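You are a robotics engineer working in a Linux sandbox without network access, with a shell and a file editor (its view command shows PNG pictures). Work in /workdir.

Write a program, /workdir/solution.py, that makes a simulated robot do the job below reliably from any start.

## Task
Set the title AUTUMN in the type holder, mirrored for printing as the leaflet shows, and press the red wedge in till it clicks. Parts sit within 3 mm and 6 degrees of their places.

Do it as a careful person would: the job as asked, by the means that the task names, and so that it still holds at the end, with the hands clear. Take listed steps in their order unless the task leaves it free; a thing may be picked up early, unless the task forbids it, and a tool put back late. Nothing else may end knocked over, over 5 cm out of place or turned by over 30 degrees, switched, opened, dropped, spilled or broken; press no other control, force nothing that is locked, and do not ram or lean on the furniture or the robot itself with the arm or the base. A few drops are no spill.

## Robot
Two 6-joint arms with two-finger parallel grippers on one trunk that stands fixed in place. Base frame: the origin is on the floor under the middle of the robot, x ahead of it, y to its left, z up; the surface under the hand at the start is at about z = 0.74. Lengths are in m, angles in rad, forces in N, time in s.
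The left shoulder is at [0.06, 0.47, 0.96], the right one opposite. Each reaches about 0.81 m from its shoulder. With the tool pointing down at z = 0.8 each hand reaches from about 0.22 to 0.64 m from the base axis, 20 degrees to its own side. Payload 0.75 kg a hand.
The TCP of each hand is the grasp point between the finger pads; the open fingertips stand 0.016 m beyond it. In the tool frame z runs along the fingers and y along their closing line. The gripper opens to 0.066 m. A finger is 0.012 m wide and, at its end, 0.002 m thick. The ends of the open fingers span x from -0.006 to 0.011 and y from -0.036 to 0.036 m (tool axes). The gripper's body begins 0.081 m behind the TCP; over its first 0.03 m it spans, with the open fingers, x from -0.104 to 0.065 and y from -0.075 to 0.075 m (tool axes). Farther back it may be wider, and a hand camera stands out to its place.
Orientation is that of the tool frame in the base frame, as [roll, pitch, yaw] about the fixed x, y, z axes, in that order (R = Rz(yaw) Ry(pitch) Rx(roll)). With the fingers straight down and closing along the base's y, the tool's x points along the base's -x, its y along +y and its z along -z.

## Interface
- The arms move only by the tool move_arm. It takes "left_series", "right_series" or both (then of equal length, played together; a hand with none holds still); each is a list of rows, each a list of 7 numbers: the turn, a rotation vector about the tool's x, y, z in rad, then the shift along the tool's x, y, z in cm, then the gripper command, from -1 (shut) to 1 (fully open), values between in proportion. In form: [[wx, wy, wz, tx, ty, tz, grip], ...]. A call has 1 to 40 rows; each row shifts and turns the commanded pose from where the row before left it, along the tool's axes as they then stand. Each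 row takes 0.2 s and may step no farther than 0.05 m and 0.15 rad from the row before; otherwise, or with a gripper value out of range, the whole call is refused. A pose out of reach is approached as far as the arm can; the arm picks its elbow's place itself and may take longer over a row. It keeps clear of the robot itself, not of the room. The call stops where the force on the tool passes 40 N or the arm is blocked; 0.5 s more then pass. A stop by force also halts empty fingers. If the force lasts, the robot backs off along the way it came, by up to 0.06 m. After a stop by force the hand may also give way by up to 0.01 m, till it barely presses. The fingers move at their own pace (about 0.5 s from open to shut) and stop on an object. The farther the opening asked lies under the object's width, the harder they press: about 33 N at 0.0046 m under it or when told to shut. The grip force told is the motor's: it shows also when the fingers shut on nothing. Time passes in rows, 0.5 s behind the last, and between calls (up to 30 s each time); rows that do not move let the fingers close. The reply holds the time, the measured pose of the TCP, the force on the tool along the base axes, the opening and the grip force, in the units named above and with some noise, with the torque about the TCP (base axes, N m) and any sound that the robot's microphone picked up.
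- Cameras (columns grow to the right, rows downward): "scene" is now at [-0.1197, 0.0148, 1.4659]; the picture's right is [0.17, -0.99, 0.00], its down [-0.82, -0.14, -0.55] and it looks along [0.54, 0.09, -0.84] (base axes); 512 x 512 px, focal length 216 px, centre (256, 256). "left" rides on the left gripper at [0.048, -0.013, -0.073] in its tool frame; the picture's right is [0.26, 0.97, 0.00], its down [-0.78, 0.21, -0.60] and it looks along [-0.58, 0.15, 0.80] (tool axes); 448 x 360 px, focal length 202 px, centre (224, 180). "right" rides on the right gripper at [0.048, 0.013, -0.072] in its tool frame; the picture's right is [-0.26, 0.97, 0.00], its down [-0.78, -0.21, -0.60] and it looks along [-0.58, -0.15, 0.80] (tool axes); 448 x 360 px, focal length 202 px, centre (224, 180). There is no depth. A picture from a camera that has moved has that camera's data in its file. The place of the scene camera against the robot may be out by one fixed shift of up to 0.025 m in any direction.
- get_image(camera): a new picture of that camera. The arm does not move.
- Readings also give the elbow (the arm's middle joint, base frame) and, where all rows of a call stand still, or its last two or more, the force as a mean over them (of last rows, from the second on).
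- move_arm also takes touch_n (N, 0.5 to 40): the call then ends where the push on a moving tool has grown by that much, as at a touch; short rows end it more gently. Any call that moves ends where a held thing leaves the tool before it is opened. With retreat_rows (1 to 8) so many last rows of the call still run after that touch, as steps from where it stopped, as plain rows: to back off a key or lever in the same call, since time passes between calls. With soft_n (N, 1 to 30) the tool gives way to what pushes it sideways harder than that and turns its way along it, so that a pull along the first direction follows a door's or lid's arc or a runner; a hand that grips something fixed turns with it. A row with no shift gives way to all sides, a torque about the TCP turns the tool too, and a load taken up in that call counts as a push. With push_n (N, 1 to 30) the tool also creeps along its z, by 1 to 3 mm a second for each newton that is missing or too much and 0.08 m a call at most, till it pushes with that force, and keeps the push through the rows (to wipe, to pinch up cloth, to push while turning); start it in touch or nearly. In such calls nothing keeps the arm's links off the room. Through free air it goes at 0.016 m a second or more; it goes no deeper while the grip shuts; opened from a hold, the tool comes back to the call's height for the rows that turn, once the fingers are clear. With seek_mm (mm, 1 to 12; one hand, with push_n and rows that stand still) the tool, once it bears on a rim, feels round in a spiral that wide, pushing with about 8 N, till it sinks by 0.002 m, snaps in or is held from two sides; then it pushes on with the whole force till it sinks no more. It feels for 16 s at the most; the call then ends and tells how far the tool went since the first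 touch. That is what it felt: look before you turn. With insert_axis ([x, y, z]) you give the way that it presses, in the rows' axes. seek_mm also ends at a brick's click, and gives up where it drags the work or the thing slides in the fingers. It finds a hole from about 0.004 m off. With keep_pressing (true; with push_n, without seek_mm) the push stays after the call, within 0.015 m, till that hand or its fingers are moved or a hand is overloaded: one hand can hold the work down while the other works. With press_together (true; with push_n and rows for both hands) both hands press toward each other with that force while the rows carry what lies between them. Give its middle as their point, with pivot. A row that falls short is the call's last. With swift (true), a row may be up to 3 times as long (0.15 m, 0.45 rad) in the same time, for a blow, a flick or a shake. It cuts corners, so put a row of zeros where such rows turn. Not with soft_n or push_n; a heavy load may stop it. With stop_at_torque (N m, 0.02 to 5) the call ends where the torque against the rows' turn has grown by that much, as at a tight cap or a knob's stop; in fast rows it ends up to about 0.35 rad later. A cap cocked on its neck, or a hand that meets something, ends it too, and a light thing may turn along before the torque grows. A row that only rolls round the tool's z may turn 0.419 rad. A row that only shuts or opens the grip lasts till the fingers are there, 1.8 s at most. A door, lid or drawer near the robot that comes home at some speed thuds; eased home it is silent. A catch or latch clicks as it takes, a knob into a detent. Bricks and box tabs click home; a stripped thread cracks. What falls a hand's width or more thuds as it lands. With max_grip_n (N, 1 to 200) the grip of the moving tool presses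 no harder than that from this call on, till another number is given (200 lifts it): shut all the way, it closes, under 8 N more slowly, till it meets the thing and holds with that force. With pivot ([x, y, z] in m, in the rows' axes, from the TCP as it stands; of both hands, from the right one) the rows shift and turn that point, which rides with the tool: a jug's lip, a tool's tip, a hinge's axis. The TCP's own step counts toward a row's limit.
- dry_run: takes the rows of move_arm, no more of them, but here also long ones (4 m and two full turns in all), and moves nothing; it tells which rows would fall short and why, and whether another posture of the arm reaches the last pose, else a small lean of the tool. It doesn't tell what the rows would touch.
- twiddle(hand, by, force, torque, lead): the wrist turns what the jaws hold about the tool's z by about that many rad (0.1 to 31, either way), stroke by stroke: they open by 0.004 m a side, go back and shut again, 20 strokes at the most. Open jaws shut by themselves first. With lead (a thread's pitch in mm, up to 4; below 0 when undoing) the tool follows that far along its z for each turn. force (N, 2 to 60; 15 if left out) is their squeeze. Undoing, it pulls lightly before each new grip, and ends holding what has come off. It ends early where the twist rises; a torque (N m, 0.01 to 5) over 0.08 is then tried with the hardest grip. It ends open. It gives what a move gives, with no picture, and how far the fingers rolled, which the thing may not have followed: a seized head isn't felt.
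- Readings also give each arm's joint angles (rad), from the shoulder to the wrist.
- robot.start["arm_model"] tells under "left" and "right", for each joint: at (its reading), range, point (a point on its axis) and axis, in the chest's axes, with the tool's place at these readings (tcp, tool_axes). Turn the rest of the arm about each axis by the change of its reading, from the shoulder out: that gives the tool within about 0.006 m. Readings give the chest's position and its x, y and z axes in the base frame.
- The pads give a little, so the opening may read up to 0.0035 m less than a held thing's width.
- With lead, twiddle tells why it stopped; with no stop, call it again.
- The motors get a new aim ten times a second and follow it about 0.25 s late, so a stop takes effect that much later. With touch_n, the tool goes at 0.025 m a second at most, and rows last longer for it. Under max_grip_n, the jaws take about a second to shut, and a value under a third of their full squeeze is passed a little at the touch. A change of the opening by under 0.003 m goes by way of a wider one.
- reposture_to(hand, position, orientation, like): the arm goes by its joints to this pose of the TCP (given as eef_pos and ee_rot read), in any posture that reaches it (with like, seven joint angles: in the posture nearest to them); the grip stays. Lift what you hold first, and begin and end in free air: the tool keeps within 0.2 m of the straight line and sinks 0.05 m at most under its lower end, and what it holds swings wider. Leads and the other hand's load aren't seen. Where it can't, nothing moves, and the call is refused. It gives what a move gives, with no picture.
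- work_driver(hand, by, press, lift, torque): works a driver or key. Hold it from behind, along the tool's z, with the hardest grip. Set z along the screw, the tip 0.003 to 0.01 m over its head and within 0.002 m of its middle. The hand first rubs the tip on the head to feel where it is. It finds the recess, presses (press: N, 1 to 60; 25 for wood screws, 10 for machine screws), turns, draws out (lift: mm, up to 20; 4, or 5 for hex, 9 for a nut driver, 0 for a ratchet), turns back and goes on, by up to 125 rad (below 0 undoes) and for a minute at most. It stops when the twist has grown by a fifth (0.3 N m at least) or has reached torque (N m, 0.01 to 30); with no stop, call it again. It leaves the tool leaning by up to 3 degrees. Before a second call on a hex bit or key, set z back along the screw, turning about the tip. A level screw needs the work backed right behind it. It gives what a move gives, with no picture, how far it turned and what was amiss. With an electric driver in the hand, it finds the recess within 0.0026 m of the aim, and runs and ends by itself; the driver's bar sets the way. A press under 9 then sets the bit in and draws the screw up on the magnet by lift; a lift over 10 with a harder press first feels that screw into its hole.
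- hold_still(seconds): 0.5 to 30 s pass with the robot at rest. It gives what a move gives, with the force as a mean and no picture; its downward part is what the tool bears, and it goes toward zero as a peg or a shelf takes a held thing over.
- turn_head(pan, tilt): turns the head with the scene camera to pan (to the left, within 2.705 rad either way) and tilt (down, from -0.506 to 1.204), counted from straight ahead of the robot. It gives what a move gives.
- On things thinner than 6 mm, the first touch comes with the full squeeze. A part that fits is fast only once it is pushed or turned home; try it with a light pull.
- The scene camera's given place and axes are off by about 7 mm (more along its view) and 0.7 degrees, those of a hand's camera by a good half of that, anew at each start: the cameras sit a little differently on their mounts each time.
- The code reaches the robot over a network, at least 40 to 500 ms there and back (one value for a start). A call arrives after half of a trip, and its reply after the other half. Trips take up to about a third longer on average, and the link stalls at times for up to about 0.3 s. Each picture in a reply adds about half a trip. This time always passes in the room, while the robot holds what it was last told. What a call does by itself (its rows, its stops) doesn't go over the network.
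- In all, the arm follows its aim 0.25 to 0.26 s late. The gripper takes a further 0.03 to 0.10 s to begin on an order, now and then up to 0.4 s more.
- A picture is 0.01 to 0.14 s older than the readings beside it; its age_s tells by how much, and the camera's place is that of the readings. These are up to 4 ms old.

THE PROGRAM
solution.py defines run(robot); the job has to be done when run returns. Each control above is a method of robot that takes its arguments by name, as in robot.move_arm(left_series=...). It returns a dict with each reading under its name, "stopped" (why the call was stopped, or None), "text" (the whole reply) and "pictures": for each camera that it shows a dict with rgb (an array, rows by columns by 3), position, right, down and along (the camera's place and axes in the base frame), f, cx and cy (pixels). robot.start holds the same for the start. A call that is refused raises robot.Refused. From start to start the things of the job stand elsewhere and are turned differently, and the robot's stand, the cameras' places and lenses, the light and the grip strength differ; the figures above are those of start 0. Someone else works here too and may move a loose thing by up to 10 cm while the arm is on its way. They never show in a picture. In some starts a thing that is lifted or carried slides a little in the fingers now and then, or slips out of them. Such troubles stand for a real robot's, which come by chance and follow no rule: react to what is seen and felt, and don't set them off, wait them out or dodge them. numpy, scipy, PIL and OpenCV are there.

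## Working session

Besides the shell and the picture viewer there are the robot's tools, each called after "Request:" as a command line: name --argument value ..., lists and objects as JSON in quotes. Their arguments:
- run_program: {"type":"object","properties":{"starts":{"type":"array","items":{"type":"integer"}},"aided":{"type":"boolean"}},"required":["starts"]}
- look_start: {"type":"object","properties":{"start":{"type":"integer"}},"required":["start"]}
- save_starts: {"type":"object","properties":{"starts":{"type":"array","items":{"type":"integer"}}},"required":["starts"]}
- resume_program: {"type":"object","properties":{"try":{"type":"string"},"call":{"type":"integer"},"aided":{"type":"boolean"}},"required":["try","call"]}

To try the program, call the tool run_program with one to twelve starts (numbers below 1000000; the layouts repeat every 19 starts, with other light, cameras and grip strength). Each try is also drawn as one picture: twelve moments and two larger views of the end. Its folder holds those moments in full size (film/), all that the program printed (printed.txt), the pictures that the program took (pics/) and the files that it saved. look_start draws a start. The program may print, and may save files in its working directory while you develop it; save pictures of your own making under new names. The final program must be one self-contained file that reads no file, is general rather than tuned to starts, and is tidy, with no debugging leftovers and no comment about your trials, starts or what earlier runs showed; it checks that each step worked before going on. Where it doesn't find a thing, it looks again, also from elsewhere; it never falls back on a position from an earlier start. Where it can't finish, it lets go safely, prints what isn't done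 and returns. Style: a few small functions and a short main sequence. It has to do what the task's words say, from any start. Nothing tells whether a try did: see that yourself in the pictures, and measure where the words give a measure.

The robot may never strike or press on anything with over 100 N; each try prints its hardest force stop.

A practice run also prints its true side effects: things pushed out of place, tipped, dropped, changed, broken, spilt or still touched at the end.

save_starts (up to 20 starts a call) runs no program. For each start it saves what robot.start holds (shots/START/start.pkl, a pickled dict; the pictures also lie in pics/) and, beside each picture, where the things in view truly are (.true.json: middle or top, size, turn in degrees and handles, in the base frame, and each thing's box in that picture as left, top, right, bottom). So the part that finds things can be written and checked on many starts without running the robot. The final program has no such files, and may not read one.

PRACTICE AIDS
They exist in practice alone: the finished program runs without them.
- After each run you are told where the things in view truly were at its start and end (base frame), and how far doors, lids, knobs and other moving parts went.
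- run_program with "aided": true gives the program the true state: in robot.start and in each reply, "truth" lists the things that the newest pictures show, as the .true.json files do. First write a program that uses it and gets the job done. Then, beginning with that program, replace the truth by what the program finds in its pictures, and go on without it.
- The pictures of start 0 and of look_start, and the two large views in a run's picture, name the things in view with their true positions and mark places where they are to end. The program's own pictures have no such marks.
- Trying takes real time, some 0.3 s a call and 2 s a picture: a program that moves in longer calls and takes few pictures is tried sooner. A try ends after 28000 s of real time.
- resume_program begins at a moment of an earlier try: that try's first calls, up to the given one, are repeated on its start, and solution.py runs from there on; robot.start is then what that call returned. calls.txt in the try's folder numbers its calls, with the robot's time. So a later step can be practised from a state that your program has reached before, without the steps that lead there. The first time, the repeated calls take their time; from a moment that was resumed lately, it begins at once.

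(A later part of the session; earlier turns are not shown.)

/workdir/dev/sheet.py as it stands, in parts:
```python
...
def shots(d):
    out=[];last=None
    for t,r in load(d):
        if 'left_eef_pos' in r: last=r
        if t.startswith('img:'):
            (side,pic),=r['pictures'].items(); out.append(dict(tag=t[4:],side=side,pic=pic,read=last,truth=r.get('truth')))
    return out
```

```bash
cd /workdir; ls -la . dev runs; cat dev/base.py; cat dev/sheet.py
```

```text
.:
total 36
drwxr-xr-x  7 agent agent 4096 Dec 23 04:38 .
drwxr-xr-x 22 root  root  4096 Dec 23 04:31 ..
drwxr-xr-x  2 agent agent 4096 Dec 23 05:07 dev
drwxr-xr-x  2 agent agent 4096 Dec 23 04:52 pics
drwxr-xr-x 11 agent agent 4096 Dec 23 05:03 runs
drwxr-xr-x 37 agent agent 4096 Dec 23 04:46 shots
-rw-r--r--  1 agent agent 4639 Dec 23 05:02 solution.py
drwxr-xr-x  3 agent agent 4096 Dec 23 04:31 start0

dev:
total 106620
drwxr-xr-x 2 agent agent     4096 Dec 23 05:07 .
drwxr-xr-x 7 agent agent     4096 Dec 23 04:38 ..
-rw-r--r-- 1 agent agent     3186 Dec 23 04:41 base.py
-rw-r--r-- 1 agent agent 59026312 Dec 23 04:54 c126.pkl
-rw-r--r-- 1 agent agent 50081797 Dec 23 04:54 c126b.pkl
-rw-r--r-- 1 agent agent     3061 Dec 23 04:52 cal.py
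-rw-r--r-- 1 agent agent     6190 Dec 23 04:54 cal2.py
-rw-r--r-- 1 agent agent     2196 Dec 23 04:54 cal3.py
-rw-r--r-- 1 agent agent     1798 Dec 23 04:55 cal4.py
-rw-r--r-- 1 agent agent     1252 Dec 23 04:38 e1.py
-rw-r--r-- 1 agent agent      815 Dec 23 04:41 e2.py
-rw-r--r-- 1 agent agent     1979 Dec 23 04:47 e3.py
-rw-r--r-- 1 agent agent      922 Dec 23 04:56 e4.py
-rw-r--r-- 1 agent agent     1453 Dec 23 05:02 e5.py
-rw-r--r-- 1 agent agent     1301 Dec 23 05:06 fing0.py
-rw-r--r-- 1 agent agent     3316 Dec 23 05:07 fing1.py
-rw-r--r-- 1 agent agent     1232 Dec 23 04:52 sheet.py

runs:
total 44
drwxr-xr-x 11 agent agent 4096 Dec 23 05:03 .
drwxr-xr-x  7 agent agent 4096 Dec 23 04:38 ..
drwxr-xr-x  3 agent agent 4096 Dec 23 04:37 002_start13
drwxr-xr-x  4 agent agent 4096 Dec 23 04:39 003_start0
drwxr-xr-x  4 agent agent 4096 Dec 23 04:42 004_start12
drwxr-xr-x  4 agent agent 4096 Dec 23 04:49 006_start126
drwxr-xr-x  4 agent agent 4096 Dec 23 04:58 007_start50
drwxr-xr-x  4 agent agent 4096 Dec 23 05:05 008_start18
drwxr-xr-x  4 agent agent 4096 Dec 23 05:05 008_start31
drwxr-xr-x  4 agent agent 4096 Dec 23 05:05 008_start58
drwxr-xr-x  4 agent agent 4096 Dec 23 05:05 008_start63
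import numpy as np, pickle, time
from scipy.spatial.transform import Rotation as Rot
np.set_printoptions(suppress=True,linewidth=200,precision=4)
LOG=[]
def rec(r,tag=''):
    LOG.append((tag,r)); return r
def dump(name='log.pkl'):
    pickle.dump(LOG,open(name,'wb'))
def rz(a): return Rot.from_euler('z',a).as_matrix()
def ry(a): return Rot.from_euler('y',a).as_matrix()
def rx(a): return Rot.from_euler('x',a).as_matrix()
SIGN={'left':-1,'right':1}
L1,L2,L3,CR=0.30594,0.3,0.1998,0.1974
def shoulder(side): return np.array([0.06,-0.47*SIGN[side],0.96])
def fk(side,q):
    s=SIGN[side]; A=rz(s*q[0]); F=A@ry(q[1]+q[2]); R=F@rz(s*q[3])@ry(q[4])@rz(s*q[5])
    return shoulder(side)+L1*(A@ry(q[1]+CR))[:,2]+L2*F[:,2]+L3*R[:,2],R
def ik(side,p,R):
    s=SIGN[side]; w=np.asarray(p)-L3*R[:,2]-shoulder(side); d=np.linalg.norm(w)
    c=(d*d-L1*L1-L2*L2)/(2*L1*L2)
    if abs(c)>1: return None
    b=np.arccos(c); az=np.arctan2(w[1],w[0])
    up=np.arccos(w[2]/d)-np.arctan2(L2*np.sin(b),L1+L2*np.cos(b))
    W=(rz(az)@ry(up+b)).T@R
    return np.array([s*az,up-CR,b+CR,s*np.arctan2(W[1,2],W[0,2]),np.arccos(W[2,2]),s*np.arctan2(W[2,1],-W[2,0])])
def down(yaw,tilt=0.0,side=0.0):
    return rz(yaw)@np.diag([-1.,1,-1])@ry(tilt)@rx(side)
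def lean(side,p,yaw,t):
    d=np.array(p)-shoulder(side); az=np.arctan2(d[1],d[0])
    return rz(az)@ry(-t)@rz(-az)@down(yaw)
class Arm:
    def __init__(s,robot,side):
        s.robot,s.side=robot,side; s.last=robot.start
        s.p,s.R=s.read(); s.grip=1.0
    def read(s):
        return np.array(s.last[s.side+'_eef_pos']),Rot.from_euler('xyz',s.last[s.side+'_ee_rot']).as_matrix()
    def rows(s,p,R,step=0.03,turn=0.14,hold=2):
        q0,q1=ik(s.side,s.p,s.R),ik(s.side,p,R)
        assert q1 is not None,('unreachable',p)
        n=max(1,int(np.ceil(max(np.linalg.norm(np.array(p)-s.p)/step,np.abs(q1-q0).sum()/turn))))
        out=[];pc,Rc=s.p,s.R
        for i in range(1,n+1):
            pn=s.p+(np.array(p)-s.p)*i/n; Rn=fk(s.side,q0+(q1-q0)*i/n)[1]
            out.append([*Rot.from_matrix(Rc.T@Rn).as_rotvec(),*(Rc.T@(pn-pc)*100),s.grip]); pc,Rc=pn,Rn
        return [[float(x) for x in r] for r in out]+[[0,0,0,0,0,0,s.grip]]*hold
    def go(s,p,R=None,grip=None,tag='',step=0.03,hold=2,quiet=False,**kw):
        if R is None:R=s.R
        if grip is not None:s.grip=grip
        rows=s.rows(p,R,step=step,hold=hold)
        for i in range(0,len(rows),40):
            s.last=s.robot.move_arm(**{s.side+'_series':rows[i:i+40]},**kw)
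        s.p,s.R=np.array(p,float),R
        s.last['cmd']=(s.side,s.p,s.R); rec(s.last,tag)
        m,Rm=s.read(); q=np.delete(s.last[s.side+'_joint angles'],2)
        odd=[l for l in s.last['text'].split('\n') if 'reach' in l or 'sound' in l or 'heard' in l]
        if not quiet: print(tag,s.side,np.round(s.p,3),'mm',np.round((m-s.p)*1000,1),'dq',np.round((q-ik(s.side,p,R))*1000).astype(int),'F',s.last[s.side+'_wrist_force'],'w',s.last[s.side+'_grip_width'],s.last['stopped'] or '',odd or '')
        if s.last['stopped'] or any('reach' in l for l in odd): s.p,s.R=m,Rm
        return s.last
    def look(s,tag='',cam=None):
        return rec(s.robot.get_image(camera=cam or s.side),'img:'+tag)
import pickle,sys,numpy as np,cv2
def load(d): return pickle.load(open(f'/workdir/runs/{d}/log.pkl','rb'))
def sheet(ims,out,cols=3,scale=1.4,labels=None):
    T=[]
    for i,im in enumerate(ims):
        t=cv2.resize(np.ascontiguousarray(im[:,:,::-1]),None,fx=scale,fy=scale,interpolation=cv2.INTER_CUBIC)
        if labels: cv2.putText(t,str(labels[i]),(4,16),0,0.55,(0,255,255),2)
        T.append(t)
    h=max(t.shape[0] for t in T);w=max(t.shape[1] for t in T)
    S=np.zeros((h*((len(T)+cols-1)//cols),w*cols,3),np.uint8)
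    for i,t in enumerate(T): S[i//cols*h:i//cols*h+t.shape[0],i%cols*w:i%cols*w+t.shape[1]]=t
    cv2.imwrite('/workdir/pics/'+out,S)
if __name__=='__main__':
    L=[(t[4:],list(r['pictures'].values())[0]['rgb']) for t,r in load(sys.argv[1]) if t.startswith('img:')]
    if len(sys.argv)>4: L=[x for x in L if x[0] in sys.argv[4:]]
    sheet([x[1][::-1,::-1] for x in L],'a.png',int(sys.argv[2]),float(sys.argv[3]),[x[0] for x in L])
def shots(d):
    out=[];last=None
    for t,r in load(d):
        if 'left_eef_pos' in r: last=r
        if t.startswith('img:'):
            (side,pic),=r['pictures'].items(); out.append(dict(tag=t[4:],side=side,pic=pic,read=last,truth=r.get('truth')))
    return out
```

View /workdir/start0/pics/000_scene.png

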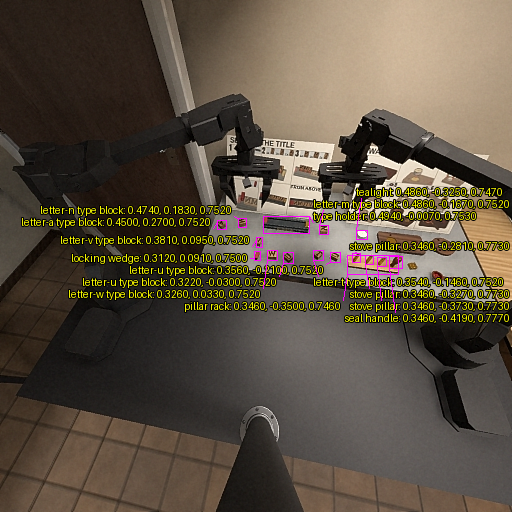

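```bash
cd /workdir; cat dev/cal.py dev/cal2.py dev/fing1.py dev/e5.py; python dev/sheet.py 006_start126 4 0.8; python -c "
import sys; sys.path.insert(0,'dev')
from sheet import *
S=shots('006_start126'); print([s['tag'] for s in S])
import json; print(json.dumps(S[0]['truth'])[:2500])"
```

```text
# offline measuring of shapes and true camera poses
import sys; sys.path.insert(0,'/workdir/dev')
from base import *
from sheet import *
import cv2
from scipy.ndimage import map_coordinates, gaussian_filter
from scipy.optimize import least_squares
WID=dict(a=25,u=23,t=21,m=31,n=27,w=35,v=19)
def cam0(pic):
    R=np.array([pic['right'],pic['down'],pic['along']]).T
    u,_,v=np.linalg.svd(R); return np.array(pic['position'],float),u@v
def proj(C,R,P,f=202.3,cx=223.5,cy=179.5):
    X=(P-C)@R; return X[...,:2]/X[...,2:]*f+[cx,cy],X[...,2]
def boxes_holder(g):
    return [(-97,97,-30,30,0,g['floor']),(-97,97,g['inner'],g['outer'],g['floor'],g['rail']),(-97,97,-g['outer'],-g['inner'],g['floor'],g['rail']),
            (g['bx'],97,-g['inner'],g['inner'],g['floor'],g['bz']),(-97,-g['rx'],-g['inner'],g['inner'],g['floor'],g['rz'])]
def box_edges(b,step=2.0,n=None):
    x0,x1,y0,y1,z0,z1=b; E=[]
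    for z in (z0,z1):
        for y in(y0,y1):E.append(((x0,y,z),(x1,y,z)))
        for x in(x0,x1):E.append(((x,y0,z),(x,y1,z)))
    for x in(x0,x1):
        for y in(y0,y1):E.append(((x,y,z0),(x,y,z1)))
    return np.array(E,float)
G0=dict(floor=12,inner=15.5,outer=23.5,rail=22,bx=82,rx=82,bz=27,rz=22,body=21.3)
def things(truth):
    out=[]
    for t in truth:
        n=t['name']
        if n=='type holder': out.append(['holder',*t['centre'][:2],np.radians(t['yaw'])])
        elif n.startswith('letter') and t['centre'][2]<0.76: out.append([n[7],*t['centre'][:2],np.radians(t['yaw'])])
    return out
def boxes(k,g): return boxes_holder(g) if k=='holder' else [(-WID[k]/2,WID[k]/2,-15,15,0,g['body'])]
def world(th,P): return P*1e-3@rz(th[3]).T+[th[1],th[2],0.74]
def hidden(C,P,ths,g):
    h=np.zeros(len(P),bool)
    for th in ths:
        Rm=rz(th[3]); o=np.array([th[1],th[2],0.74]); c=(C-o)@Rm*1e3; p=(P-o)@Rm*1e3
        for b in boxes(th[0],g):
            lo=np.array(b[::2])+0.05;hi=np.array(b[1::2])-0.05
            d=c-p; t0=(lo-p)/d;t1=(hi-p)/d
            a=np.minimum(t0,t1).max(1);e=np.maximum(t0,t1).min(1)
            h|=(a<e)&(e>0)
    return h
def finger_mask(side):
    import glob,os
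    fn=f'/workdir/dev/mask_{side}.npy'
    return np.load(fn)
def draw(im,C,R,ths,g,s=3):
    o=cv2.resize(np.ascontiguousarray((255*(im/255.)**0.7).astype(np.uint8)),None,fx=s,fy=s,interpolation=cv2.INTER_CUBIC)
    for th in ths:
        for b in boxes(th[0],g):
            for e in box_edges(b):
                P=world(th,np.linspace(e[0],e[1],int(np.linalg.norm(e[0]-e[1])/1.5)+2))
                uv,z=proj(C,R,P); ok=(z>0.02)&~hidden(C,P,ths,g)
                for u,v in uv[ok]:
                    if abs(u)<999 and abs(v)<999: cv2.circle(o,(int(round((u+.5)*s-.5)),int(round((v+.5)*s-.5))),1,(0,255,0),-1)
    return o
if __name__=='__main__':
    L={t[4:]:r for t,r in load('006_start126') if t.startswith('img:')}
    ims=[]
    for n in ['h2','h4b','h8','h9','Vhi','T']:
        r=L[n];pic=list(r['pictures'].values())[0]
        ims.append(draw(pic['rgb'],*cam0(pic),things(r['truth']),G0,2)[::-1,::-1])
    sheet(ims,'a.png',3,0.7)
from cal import *
from scipy.optimize import minimize
MOUNT={'left':(np.array([0.0483,-0.013,-0.0724]),np.array([[0.2558,0.9667,0],[-0.776,0.2053,-0.5965],[-0.5767,0.1526,0.8026]]).T),
       'right':(np.array([0.0483,0.013,-0.0724]),np.array([[-0.2558,0.9667,0],[-0.776,-0.2053,-0.5965],[-0.5767,-0.1526,0.8026]]).T)}
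for k,(c,R) in MOUNT.items():
    u,_,v=np.linalg.svd(R); MOUNT[k]=(c,u@v)
def rv(v): return Rot.from_rotvec(v).as_matrix()
def qof(s):
    r=s['read'];side=s['side']
    return ik(side,np.array(r[side+'_eef_pos']),Rot.from_euler('xyz',r[side+'_ee_rot']).as_matrix())
def camq(side,q):
    p,R=fk(side,q); c,Rc=MOUNT[side]; return p+R@c,R@Rc
FM=np.zeros((360,448),np.uint8)
cv2.fillPoly(FM,[np.array([[0,125],[166,112],[167,143],[50,360],[0,360]]),np.array([[448,200],[292,146],[276,168],[312,360],[448,360]])],1)
FMASK={'left':FM>0,'right':FM[:,::-1]>0}
def chans(rgb):
    im=rgb.astype(np.float32); s=im.sum(2); g=(im.max(2)-im.min(2)<0.18*im.max(2))&(s>200)&(s<700)
    w=np.median(im[g]/s[g,None],0)*3 if g.sum()>500 else np.ones(3)
    im=im/w
    return np.stack([im.mean(2),im[...,0]-im[...,2]],2).astype(np.float32),im
def coarse(S):
    side=S[0]['side']; D=[]
    for s in S:
        f,im=chans(s['pic']['rgb']); m=((f[...,1]>0.3*im[...,0])&(f[...,1]>25)).astype(np.uint8)
        n,lab,st,cen=cv2.connectedComponentsWithStats(cv2.morphologyEx(m,cv2.MORPH_CLOSE,np.ones((5,5))))
        cen=cen[1:][(st[1:,4]>120)&(st[1:,4]<8000)]
        P=[]
        for th in things(s['truth']):
            P+= [world(th,np.array([0,0,12.]))] if th[0]!='holder' else [world(th,np.array([x,0,22.])) for x in(-89,89)]
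        if len(cen): D.append((qof(s),np.array(P),cen))
    def res(x):
        out=[]
        for q,P,cen in D:
            uv,z=proj(*camq(side,q+x),P); uv0,z0=proj(*camq(side,q),P)
            ok=(z0>0.03)&(z0<0.3)&(uv0[:,0]>30)&(uv0[:,0]<418)&(uv0[:,1]>30)&(uv0[:,1]<330)
            ok[ok]&=~FMASK[side][uv0[ok,1].astype(int),uv0[ok,0].astype(int)]
            d=uv[ok,None]-cen[None]; j=np.linalg.norm(d,axis=2).argmin(1)
            out.append(d[np.arange(len(j)),j].ravel())
        return np.concatenate(out+[x/0.01])
    x=least_squares(res,np.zeros(6),loss='cauchy',f_scale=15).x
    return least_squares(res,x,loss='cauchy',f_scale=4).x
def pieces(th,g,C,ths,cnt=None):
    E=np.concatenate([box_edges(b) for b in boxes(th[0],g)]); E0=np.concatenate([box_edges(b) for b in boxes(th[0],G0)])
    A=[];B=[]
    for e,e0 in zip(E,E0):
        n=max(1,int(np.linalg.norm(e0[1]-e0[0])/5)); t=np.linspace(0.04,0.96,n+1)[:,None]; p=e[0]+(e[1]-e[0])*t
        A.append(p[:-1]);B.append(p[1:])
    return np.concatenate(A),np.concatenate(B)
def search(f,a,b,r):
    t=b-a; n=np.stack([t[:,1],-t[:,0]],1)/np.linalg.norm(t,axis=1)[:,None]
    o=np.arange(-r-1,r+1.01,0.5); u=np.linspace(0.1,0.9,5)
    xy=a[:,None,None]+t[:,None,None]*u[None,None,:,None]+n[:,None,None]*o[None,:,None,None]
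    pr=cv2.remap(f,xy[...,0].reshape(len(a),-1).astype(np.float32),xy[...,1].reshape(len(a),-1).astype(np.float32),cv2.INTER_CUBIC,borderMode=cv2.BORDER_REPLICATE).reshape(len(a),len(o),5,-1).mean(2)
    gr=np.linalg.norm(pr[:,2:]-pr[:,:-2],axis=2); o=o[1:-1]
    pk=(gr[:,1:-1]>=gr[:,:-2])&(gr[:,1:-1]>gr[:,2:])
    sc=np.minimum(gr[:,1:-1],25)*pk*np.exp(-0.5*(o[1:-1]/(0.6*r))**2); j=sc.argmax(1)+1; i=np.arange(len(a))
    y0,y1,y2=gr[i,j-1],gr[i,j],gr[i,j+1]; d=o[j]+0.25*(y0-y2)/np.minimum(y0-2*y1+y2,-1e-6)
    return n,d,np.where(sc.max(1)>2,np.minimum(y1/15,1),0)
def match(s,ths,g,r):
    C,R=s['cam']; M=[]
    for i,th in enumerate(ths):
        if i not in s['ids']: continue
        A,B=pieces(th,g,C,ths); Pa,Pb=world(th,A),world(th,B); a,za=proj(C,R,Pa); b,zb=proj(C,R,Pb); m=(a+b)/2
        ok=(za>0.03)&(zb>0.03)&(za<0.3)&(m[:,0]>4)&(m[:,0]<443)&(m[:,1]>4)&(m[:,1]<355)&(np.linalg.norm(a-b,axis=1)>1.5)
        ok[ok]&=~FMASK[s['side']][m[ok,1].astype(int),m[ok,0].astype(int)]
        vis=[ths[k] for k in s['ids']]
        ok&=~hidden(C,Pa,vis,g)&~hidden(C,Pb,vis,g)
        if th[0]=='holder': ok&=~((A[:,2]==0)&(B[:,2]==0))
        if ok.sum()<3: continue
        n,d,w=search(s['f'],a[ok],b[ok],r); idx=np.where(ok)[0]
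        M.append((i,idx,n,((m[ok]*n).sum(1)+d),w))
    return M
def resid(C,R,M,ths,mid):
    out=[]
    for i,idx,n,c,w in M:
        uv,_=proj(C,R,world(ths[i],mid[i][idx])); out.append(((uv*n).sum(1)-c)*w)
    return np.concatenate(out) if out else np.zeros(0)
def mids(ths,g): return [sum(pieces(th,g,None,None))/2 for th in ths]
def track(s,ths,g,radii):
    C0,R0=s['cam0']; mid=mids(ths,g)
    for r in radii:
        M=match(s,ths,g,r); C,R=s['cam']
        f=lambda x:np.concatenate([resid(C+x[:3],rv(x[3:])@R,M,ths,mid),(C+x[:3]-C0)/0.01,Rot.from_matrix(rv(x[3:])@R@R0.T).as_rotvec()/0.05])
        x=least_squares(f,np.zeros(6),loss='cauchy',f_scale=max(0.4,r/5),x_scale=[.001]*3+[.01]*3,max_nfev=10).x
        s['cam']=(C+x[:3],rv(x[3:])@R); s['M']=M
    e=resid(*s['cam'],M,ths,mid); s['n']=len(e); s['e']=np.median(np.abs(e)) if len(e) else 9
def prepare(run,skip=()):
    S=[s for s in shots(run) if s['side']!='scene' and s['read'][s['side']+'_grip_width']>0.06 and s['tag'] not in skip]
    ths=[]
    for s in S:
        s['ids']=[]
        for th in things(s['truth']):
            if th not in ths: ths.append(th)
            s['ids'].append(ths.index(th))
    for side in SIGN:
        T=[s for s in S if s['side']==side]
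        if len(T)<3: S=[s for s in S if s['side']!=side]; continue
        x=coarse(T); print(side,'offsets deg',np.degrees(x))
        for s in T:
            s['q']=qof(s); s['cam']=s['cam0']=camq(side,s['q']+x); s['f']=chans(s['pic']['rgb'])[0]
    return S,ths
if __name__=='__main__':
    S,ths=prepare('006_start126',['see','see2'])
    for s in S:
        track(s,ths,G0,[10,8,6,6,4,3,2,2]); print(s['tag'],s['n'],round(s['e'],2),np.round((s['cam'][0]-s['cam0'][0])*1e3,1),np.round(np.degrees(Rot.from_matrix(s['cam'][1]@s['cam0'][1].T).as_rotvec()),1))
    pickle.dump((S,ths),open('/workdir/dev/c126.pkl','wb'))
    sheet([draw(s['pic']['rgb'],*s['cam'],[ths[i] for i in s['ids']],G0,2)[::-1,::-1] for s in S if s['tag'] in ['h2','h4b','h8','h9','Vhi','T']],'a.png',3,0.7)
from cal2 import *
import glob
from scipy.optimize._numdiff import approx_derivative
cams=[]
for f in sorted(glob.glob('../shots/*/start.pkl')):
    s=pickle.load(open(f,'rb'))
    for side in SIGN: cams.append((side,[(s['pictures'][side]['rgb'],s[side+'_grip_width'])]))
for r in ['008_start58','008_start31','008_start63','008_start18']:
    S=shots(r)
    for side in SIGN: cams.append((side,[(s['pic']['rgb'],s['read'][side+'_grip_width']) for s in S if s['side']==side][:12]))
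cams=[(side,[(np.sqrt(im.astype(np.float32).mean(2))*16,w) for im,w in I]) for side,I in cams]
def lines(g,w):
    A=[];B=[]
    for s in(-1,1):
        for a,b,n in(((g[0],g[1],15),(g[2],g[3],-30),8),((g[4],g[5],15),(g[6],g[7],-12),6),((g[0]+1.5,g[8],16),(g[4]-1.5,g[8],16),2)):
            p=np.linspace(a,b,n+1)*1e-3; p[:,1]=s*(w/2+p[:,1]); A.append(p[:-1]);B.append(p[1:])
    return np.concatenate(A),np.concatenate(B)
def cam(side,m): c,R=MOUNT[side]; return c+m[:3]*1e-3,rv(m[3:]*1e-2)@R
g=np.array([-5.5,0,-10,3,5.5,0.5,14,12,0.]); M=np.zeros((len(cams),6))
# start from hand-picked points
c,R=MOUNT['left']
inner=[(159,140,-1,66),(62,326,-1,66),(285,170,1,66),(319,345,1,66),(196,157,-1,28),(125,350,-1,28),(253,168,1,28),(268,340,1,28)]
outer=[(159,120.5,-1,66),(0,136,-1,66),(292,155,1,66),(448,226,1,66),(199,131,-1,28),(80,161,-1,28),(260,148,1,28),(375,220,1,28)]
P=lambda x,p,s,w: proj(c+x[8:11]*1e-3,R,np.array([p[0],s*(w/2+p[1]),p[2]])*1e-3)[0]
def dl(a,b,u): t=(b-a)/np.linalg.norm(b-a); return t[0]*(u[1]-a[1])-t[1]*(u[0]-a[0])
o=least_squares(lambda x:np.r_[[dl(P(x,(x[0],x[1],15),s,w),P(x,(x[2],x[3],-30),s,w),(u,v)) for u,v,s,w in inner],[dl(P(x,(x[4],x[5],15),s,w),P(x,(x[6],x[7],-12),s,w),(u,v)) for u,v,s,w in outer],x[8:]/2,x[0]+5.5,x[4]-5.5],np.r_[g[:8],0,0,0],loss='soft_l1');print(o.x.round(1),o.fun.round(1))
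g[:8]=o.x[:8]
for r in [16,14,12,8,6,4,3,2,2,2]:
    H=np.eye(9)*1e-3;b=np.zeros(9);keep=[];E=[]
    for i,(side,I) in enumerate(cams):
        obs=[]
        for im,w in I:
            A,B=lines(g,w); a,_=proj(*cam(side,M[i]),A); bb,_=proj(*cam(side,M[i]),B); m=(a+bb)/2
            n,d,wt=search(im[...,None],a,bb,r); wt=wt*((m>5).all(1)&(m<[443,355]).all(1)); obs.append((w,n,(m*n).sum(1)+d,wt))
        def F(x):
            return np.concatenate([((proj(*cam(side,M[i]+x[9:]),sum(lines(g+x[:9],w))/2)[0]*n).sum(1)-c_)*wt for w,n,c_,wt in obs])
        e=F(np.zeros(15));J=approx_derivative(F,np.zeros(15),method='2-point',abs_step=1e-4);E.append(e)
        wt=1/(1+(e/max(.4,r/3))**2)/0.5**2/np.sqrt(len(I)); h=J.T@(J*wt[:,None]);v=-J.T@(wt*e)
        pr=1/np.array([2.3]*3+[0.45]*3)**2; h[9:,9:]+=np.diag(pr); v[9:]-=pr*M[i]
        K=np.linalg.inv(h[9:,9:]); H+=h[:9,:9]-h[:9,9:]@K@h[9:,:9]; b+=v[:9]-h[:9,9:]@K@v[9:]; keep.append((K,v[9:],h[9:,:9]))
    dg=np.linalg.solve(H,b); g=g+dg
    for i,(K,v,h) in enumerate(keep): M[i]+=K@(v-h@dg)
    print(r,g.round(2),np.median(np.abs(np.concatenate(E))).round(2))
print(M.mean(0),M.std(0)); print(M[-8:].round(2))
ims=[]
for i,k in((-8,2),(-7,3)):
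    side,I=cams[i]; im,w=I[k]; o=cv2.cvtColor(cv2.resize(np.clip(im,0,255).astype(np.uint8),None,fx=2,fy=2),cv2.COLOR_GRAY2RGB)
    for u,v in proj(*cam(side,M[i]),np.concatenate(lines(g,w)))[0]: cv2.circle(o,(int(u*2+1),int(v*2+1)),2,(0,255,0),-1)
    ims.append(o)
sheet(ims,'a.png',2,0.8)
def run(robot):
    L,R=Arm(robot,'left'),Arm(robot,'right')
    rec(robot.start,'start')
    rng=np.random.default_rng(1)
    T={t['name']:t for t in robot.start['truth']}
    h=np.array(T['type holder']['centre']); v=np.array(T['letter-v type block']['centre']); foot=v[0]+0.165
    for A,B in((L,R),(R,L)):
        s=SIGN[A.side]
        B.go([0.27,0.36*s,1.0],down(0),tag='park',quiet=True)
        n=0
        for yaw in np.linspace(-1.9,3.6,16)*-s:
            for k in range(400):
                t=rng.uniform(-0.1,0.55); Rm=down(yaw)@ry(t)@rx(rng.uniform(-.1,.1))
                aim=h+[rng.uniform(-0.12,0),rng.uniform(-0.12,0.12)-s*0.04,0]
                d=rng.uniform(0.15,0.22); p=aim-Rm@[-0.35,0.1*-s,0.93]*d-Rm@[0.048,0.013*s,-0.073]
                q=ik(A.side,p,Rm)
                if q is None or q[1]>1.1 or q[2]<0.45 or abs(q[5])>2.9 or not 0.3<q[4]<2.0 or p[2]<0.82: continue
                body=p+np.array([[x,y,z] for x in(-.104,.065) for y in(-.075,.075) for z in(-.08,-.13)])@Rm.T
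                if (body[:,0]>foot-0.02+np.minimum(body[:,2]-0.74,0.15)*0.5).any() or body[:,2].min()<0.84: continue
                A.go(p,Rm,grip=[1,1,0.4,-0.1][n%4],tag=f'{A.side[0]}{n}',quiet=True,hold=3); A.look(f'{A.side[0]}{n}'); n+=1; break
        if A is R:
            p=np.array([foot-0.03,v[1]-0.19,0.835]); A.go(p,down(0.0)@ry(-0.35),grip=1,tag='leaf'); A.look('leaf')
            A.go([0.3,-0.2,0.95],down(0),tag='up')
    dump()
['h1', 'h2', 'h3', 'h4', 'h4b', 'h5', 'h6', 'h7', 'h8', 'h9', 'Ahi', 'A', 'Nhi', 'N', 'Vhi', 'V', 'Whi', 'W', 'w', 'w0', 'w1', 'lpark', 'Uhi', 'U', 'Mhi', 'M', 'T0hi', 'T0', 'T', 'T2', 'rpark', 'w2', 'w3', 'shut', 'w4', 'show', 'see', 'show2', 'see2', 'scene']
[{"name": "type holder", "centre": [0.48, 0.098, 0.753], "size": [0.194, 0.06, 0.027], "yaw": -95.0, "tilt": 0, "foot_top_z": [0.74, 0.767]}, {"name": "letter-a type block", "centre": [0.324, 0.2, 0.752], "size": [0.025, 0.03, 0.023], "yaw": 65.0, "tilt": 0, "foot_top_z": [0.74, 0.763]}, {"name": "letter-u type block", "centre": [0.303, -0.101, 0.752], "size": [0.023, 0.03, 0.023], "yaw": -32.0, "tilt": 0, "foot_top_z": [0.74, 0.763]}, {"name": "letter-t type block", "centre": [0.402, 0.01, 0.752], "size": [0.021, 0.03, 0.023], "yaw": -142.0, "tilt": 0, "foot_top_z": [0.74, 0.763]}, {"name": "letter-u type block", "centre": [0.435, -0.223, 0.752], "size": [0.023, 0.03, 0.023], "yaw": -16.0, "tilt": 0, "foot_top_z": [0.74, 0.763]}, {"name": "letter-m type block", "centre": [0.449, -0.158, 0.752], "size": [0.031, 0.03, 0.023], "yaw": 115.0, "tilt": 0, "foot_top_z": [0.74, 0.763]}, {"name": "letter-n type block", "centre": [0.455, 0.246, 0.752], "size": [0.027, 0.03, 0.023], "yaw": 82.0, "tilt": 0, "foot_top_z": [0.74, 0.763]}, {"name": "locking wedge", "centre": [0.336, 0.278, 0.75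], "size": [0.014, 0.029, 0.02], "yaw": 147.0, "tilt": 0, "foot_top_z": [0.74, 0.759]}, {"name": "letter-v type block", "centre": [0.381, 0.095, 0.752], "size": [0.019, 0.03, 0.023], "yaw": -95.0, "tilt": 0, "foot_top_z": [0.74, 0.763]}, {"name": "type leaflet", "centre": [0.639, 0.057, 0.873], "size": [0.42, 0.193, 0.265], "yaw": -89.0, "tilt": 0, "foot_top_z": [0.74, 1.005]}, {"name": "letter-w type block", "centre": [0.326, 0.033, 0.752], "size": [0.035, 0.03, 0.023], "yaw": -86.0, "tilt": 0, "foot_top_z": [0.74, 0.763]}, {"name": "stove pillar", "centre": [0.346, -0.281, 0.773], "size": [0.012, 0.012, 0.056], "yaw": -90.0, "tilt": 0, "foot_top_z": [0.745, 0.801]}, {"name": "stove pillar", "centre": [0.346, -0.327, 0.773], "size": [0.012, 0.012, 0.056], "yaw": -90.0, "tilt": 0, "foot_top_z": [0.745, 0.801]}, {"name": "stove pillar", "centre": [0.346, -0.373, 0.773], "size": [0.012, 0.012, 0.056], "yaw": -90.0, "tilt": 0, "foot_top_z": [0.745, 0.801]}, {"name": "seal handle", "centre": [0.346, -0.419, 0.777], "size": [0.024, 0.024, 0.066], "yaw": -90.0, "tilt": 0, "foot_top_z": [0.744, 0.81]}, {"name": "pillar rack", "centre": [0.346, -0.35, 0.746], "size": [0.18, 0.05, 0.012], "yaw": -90.0, "tilt": 0, "foot_top_z": [0.74, 0.752]}]
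```

View /workdir/pics/a.png

```text
read_image /workdir/pics/a.png failed: ret.returncode=1, ret.stderr=b'convert: the picture is 1640x4100 pixels; each side may be at most 4096\n'
```

```bash
cd /workdir; python dev/sheet.py 006_start126 4 1.0 h1 h2 h4 h8 Ahi A N w w1 T w4 see
```

```text
(no output)
```

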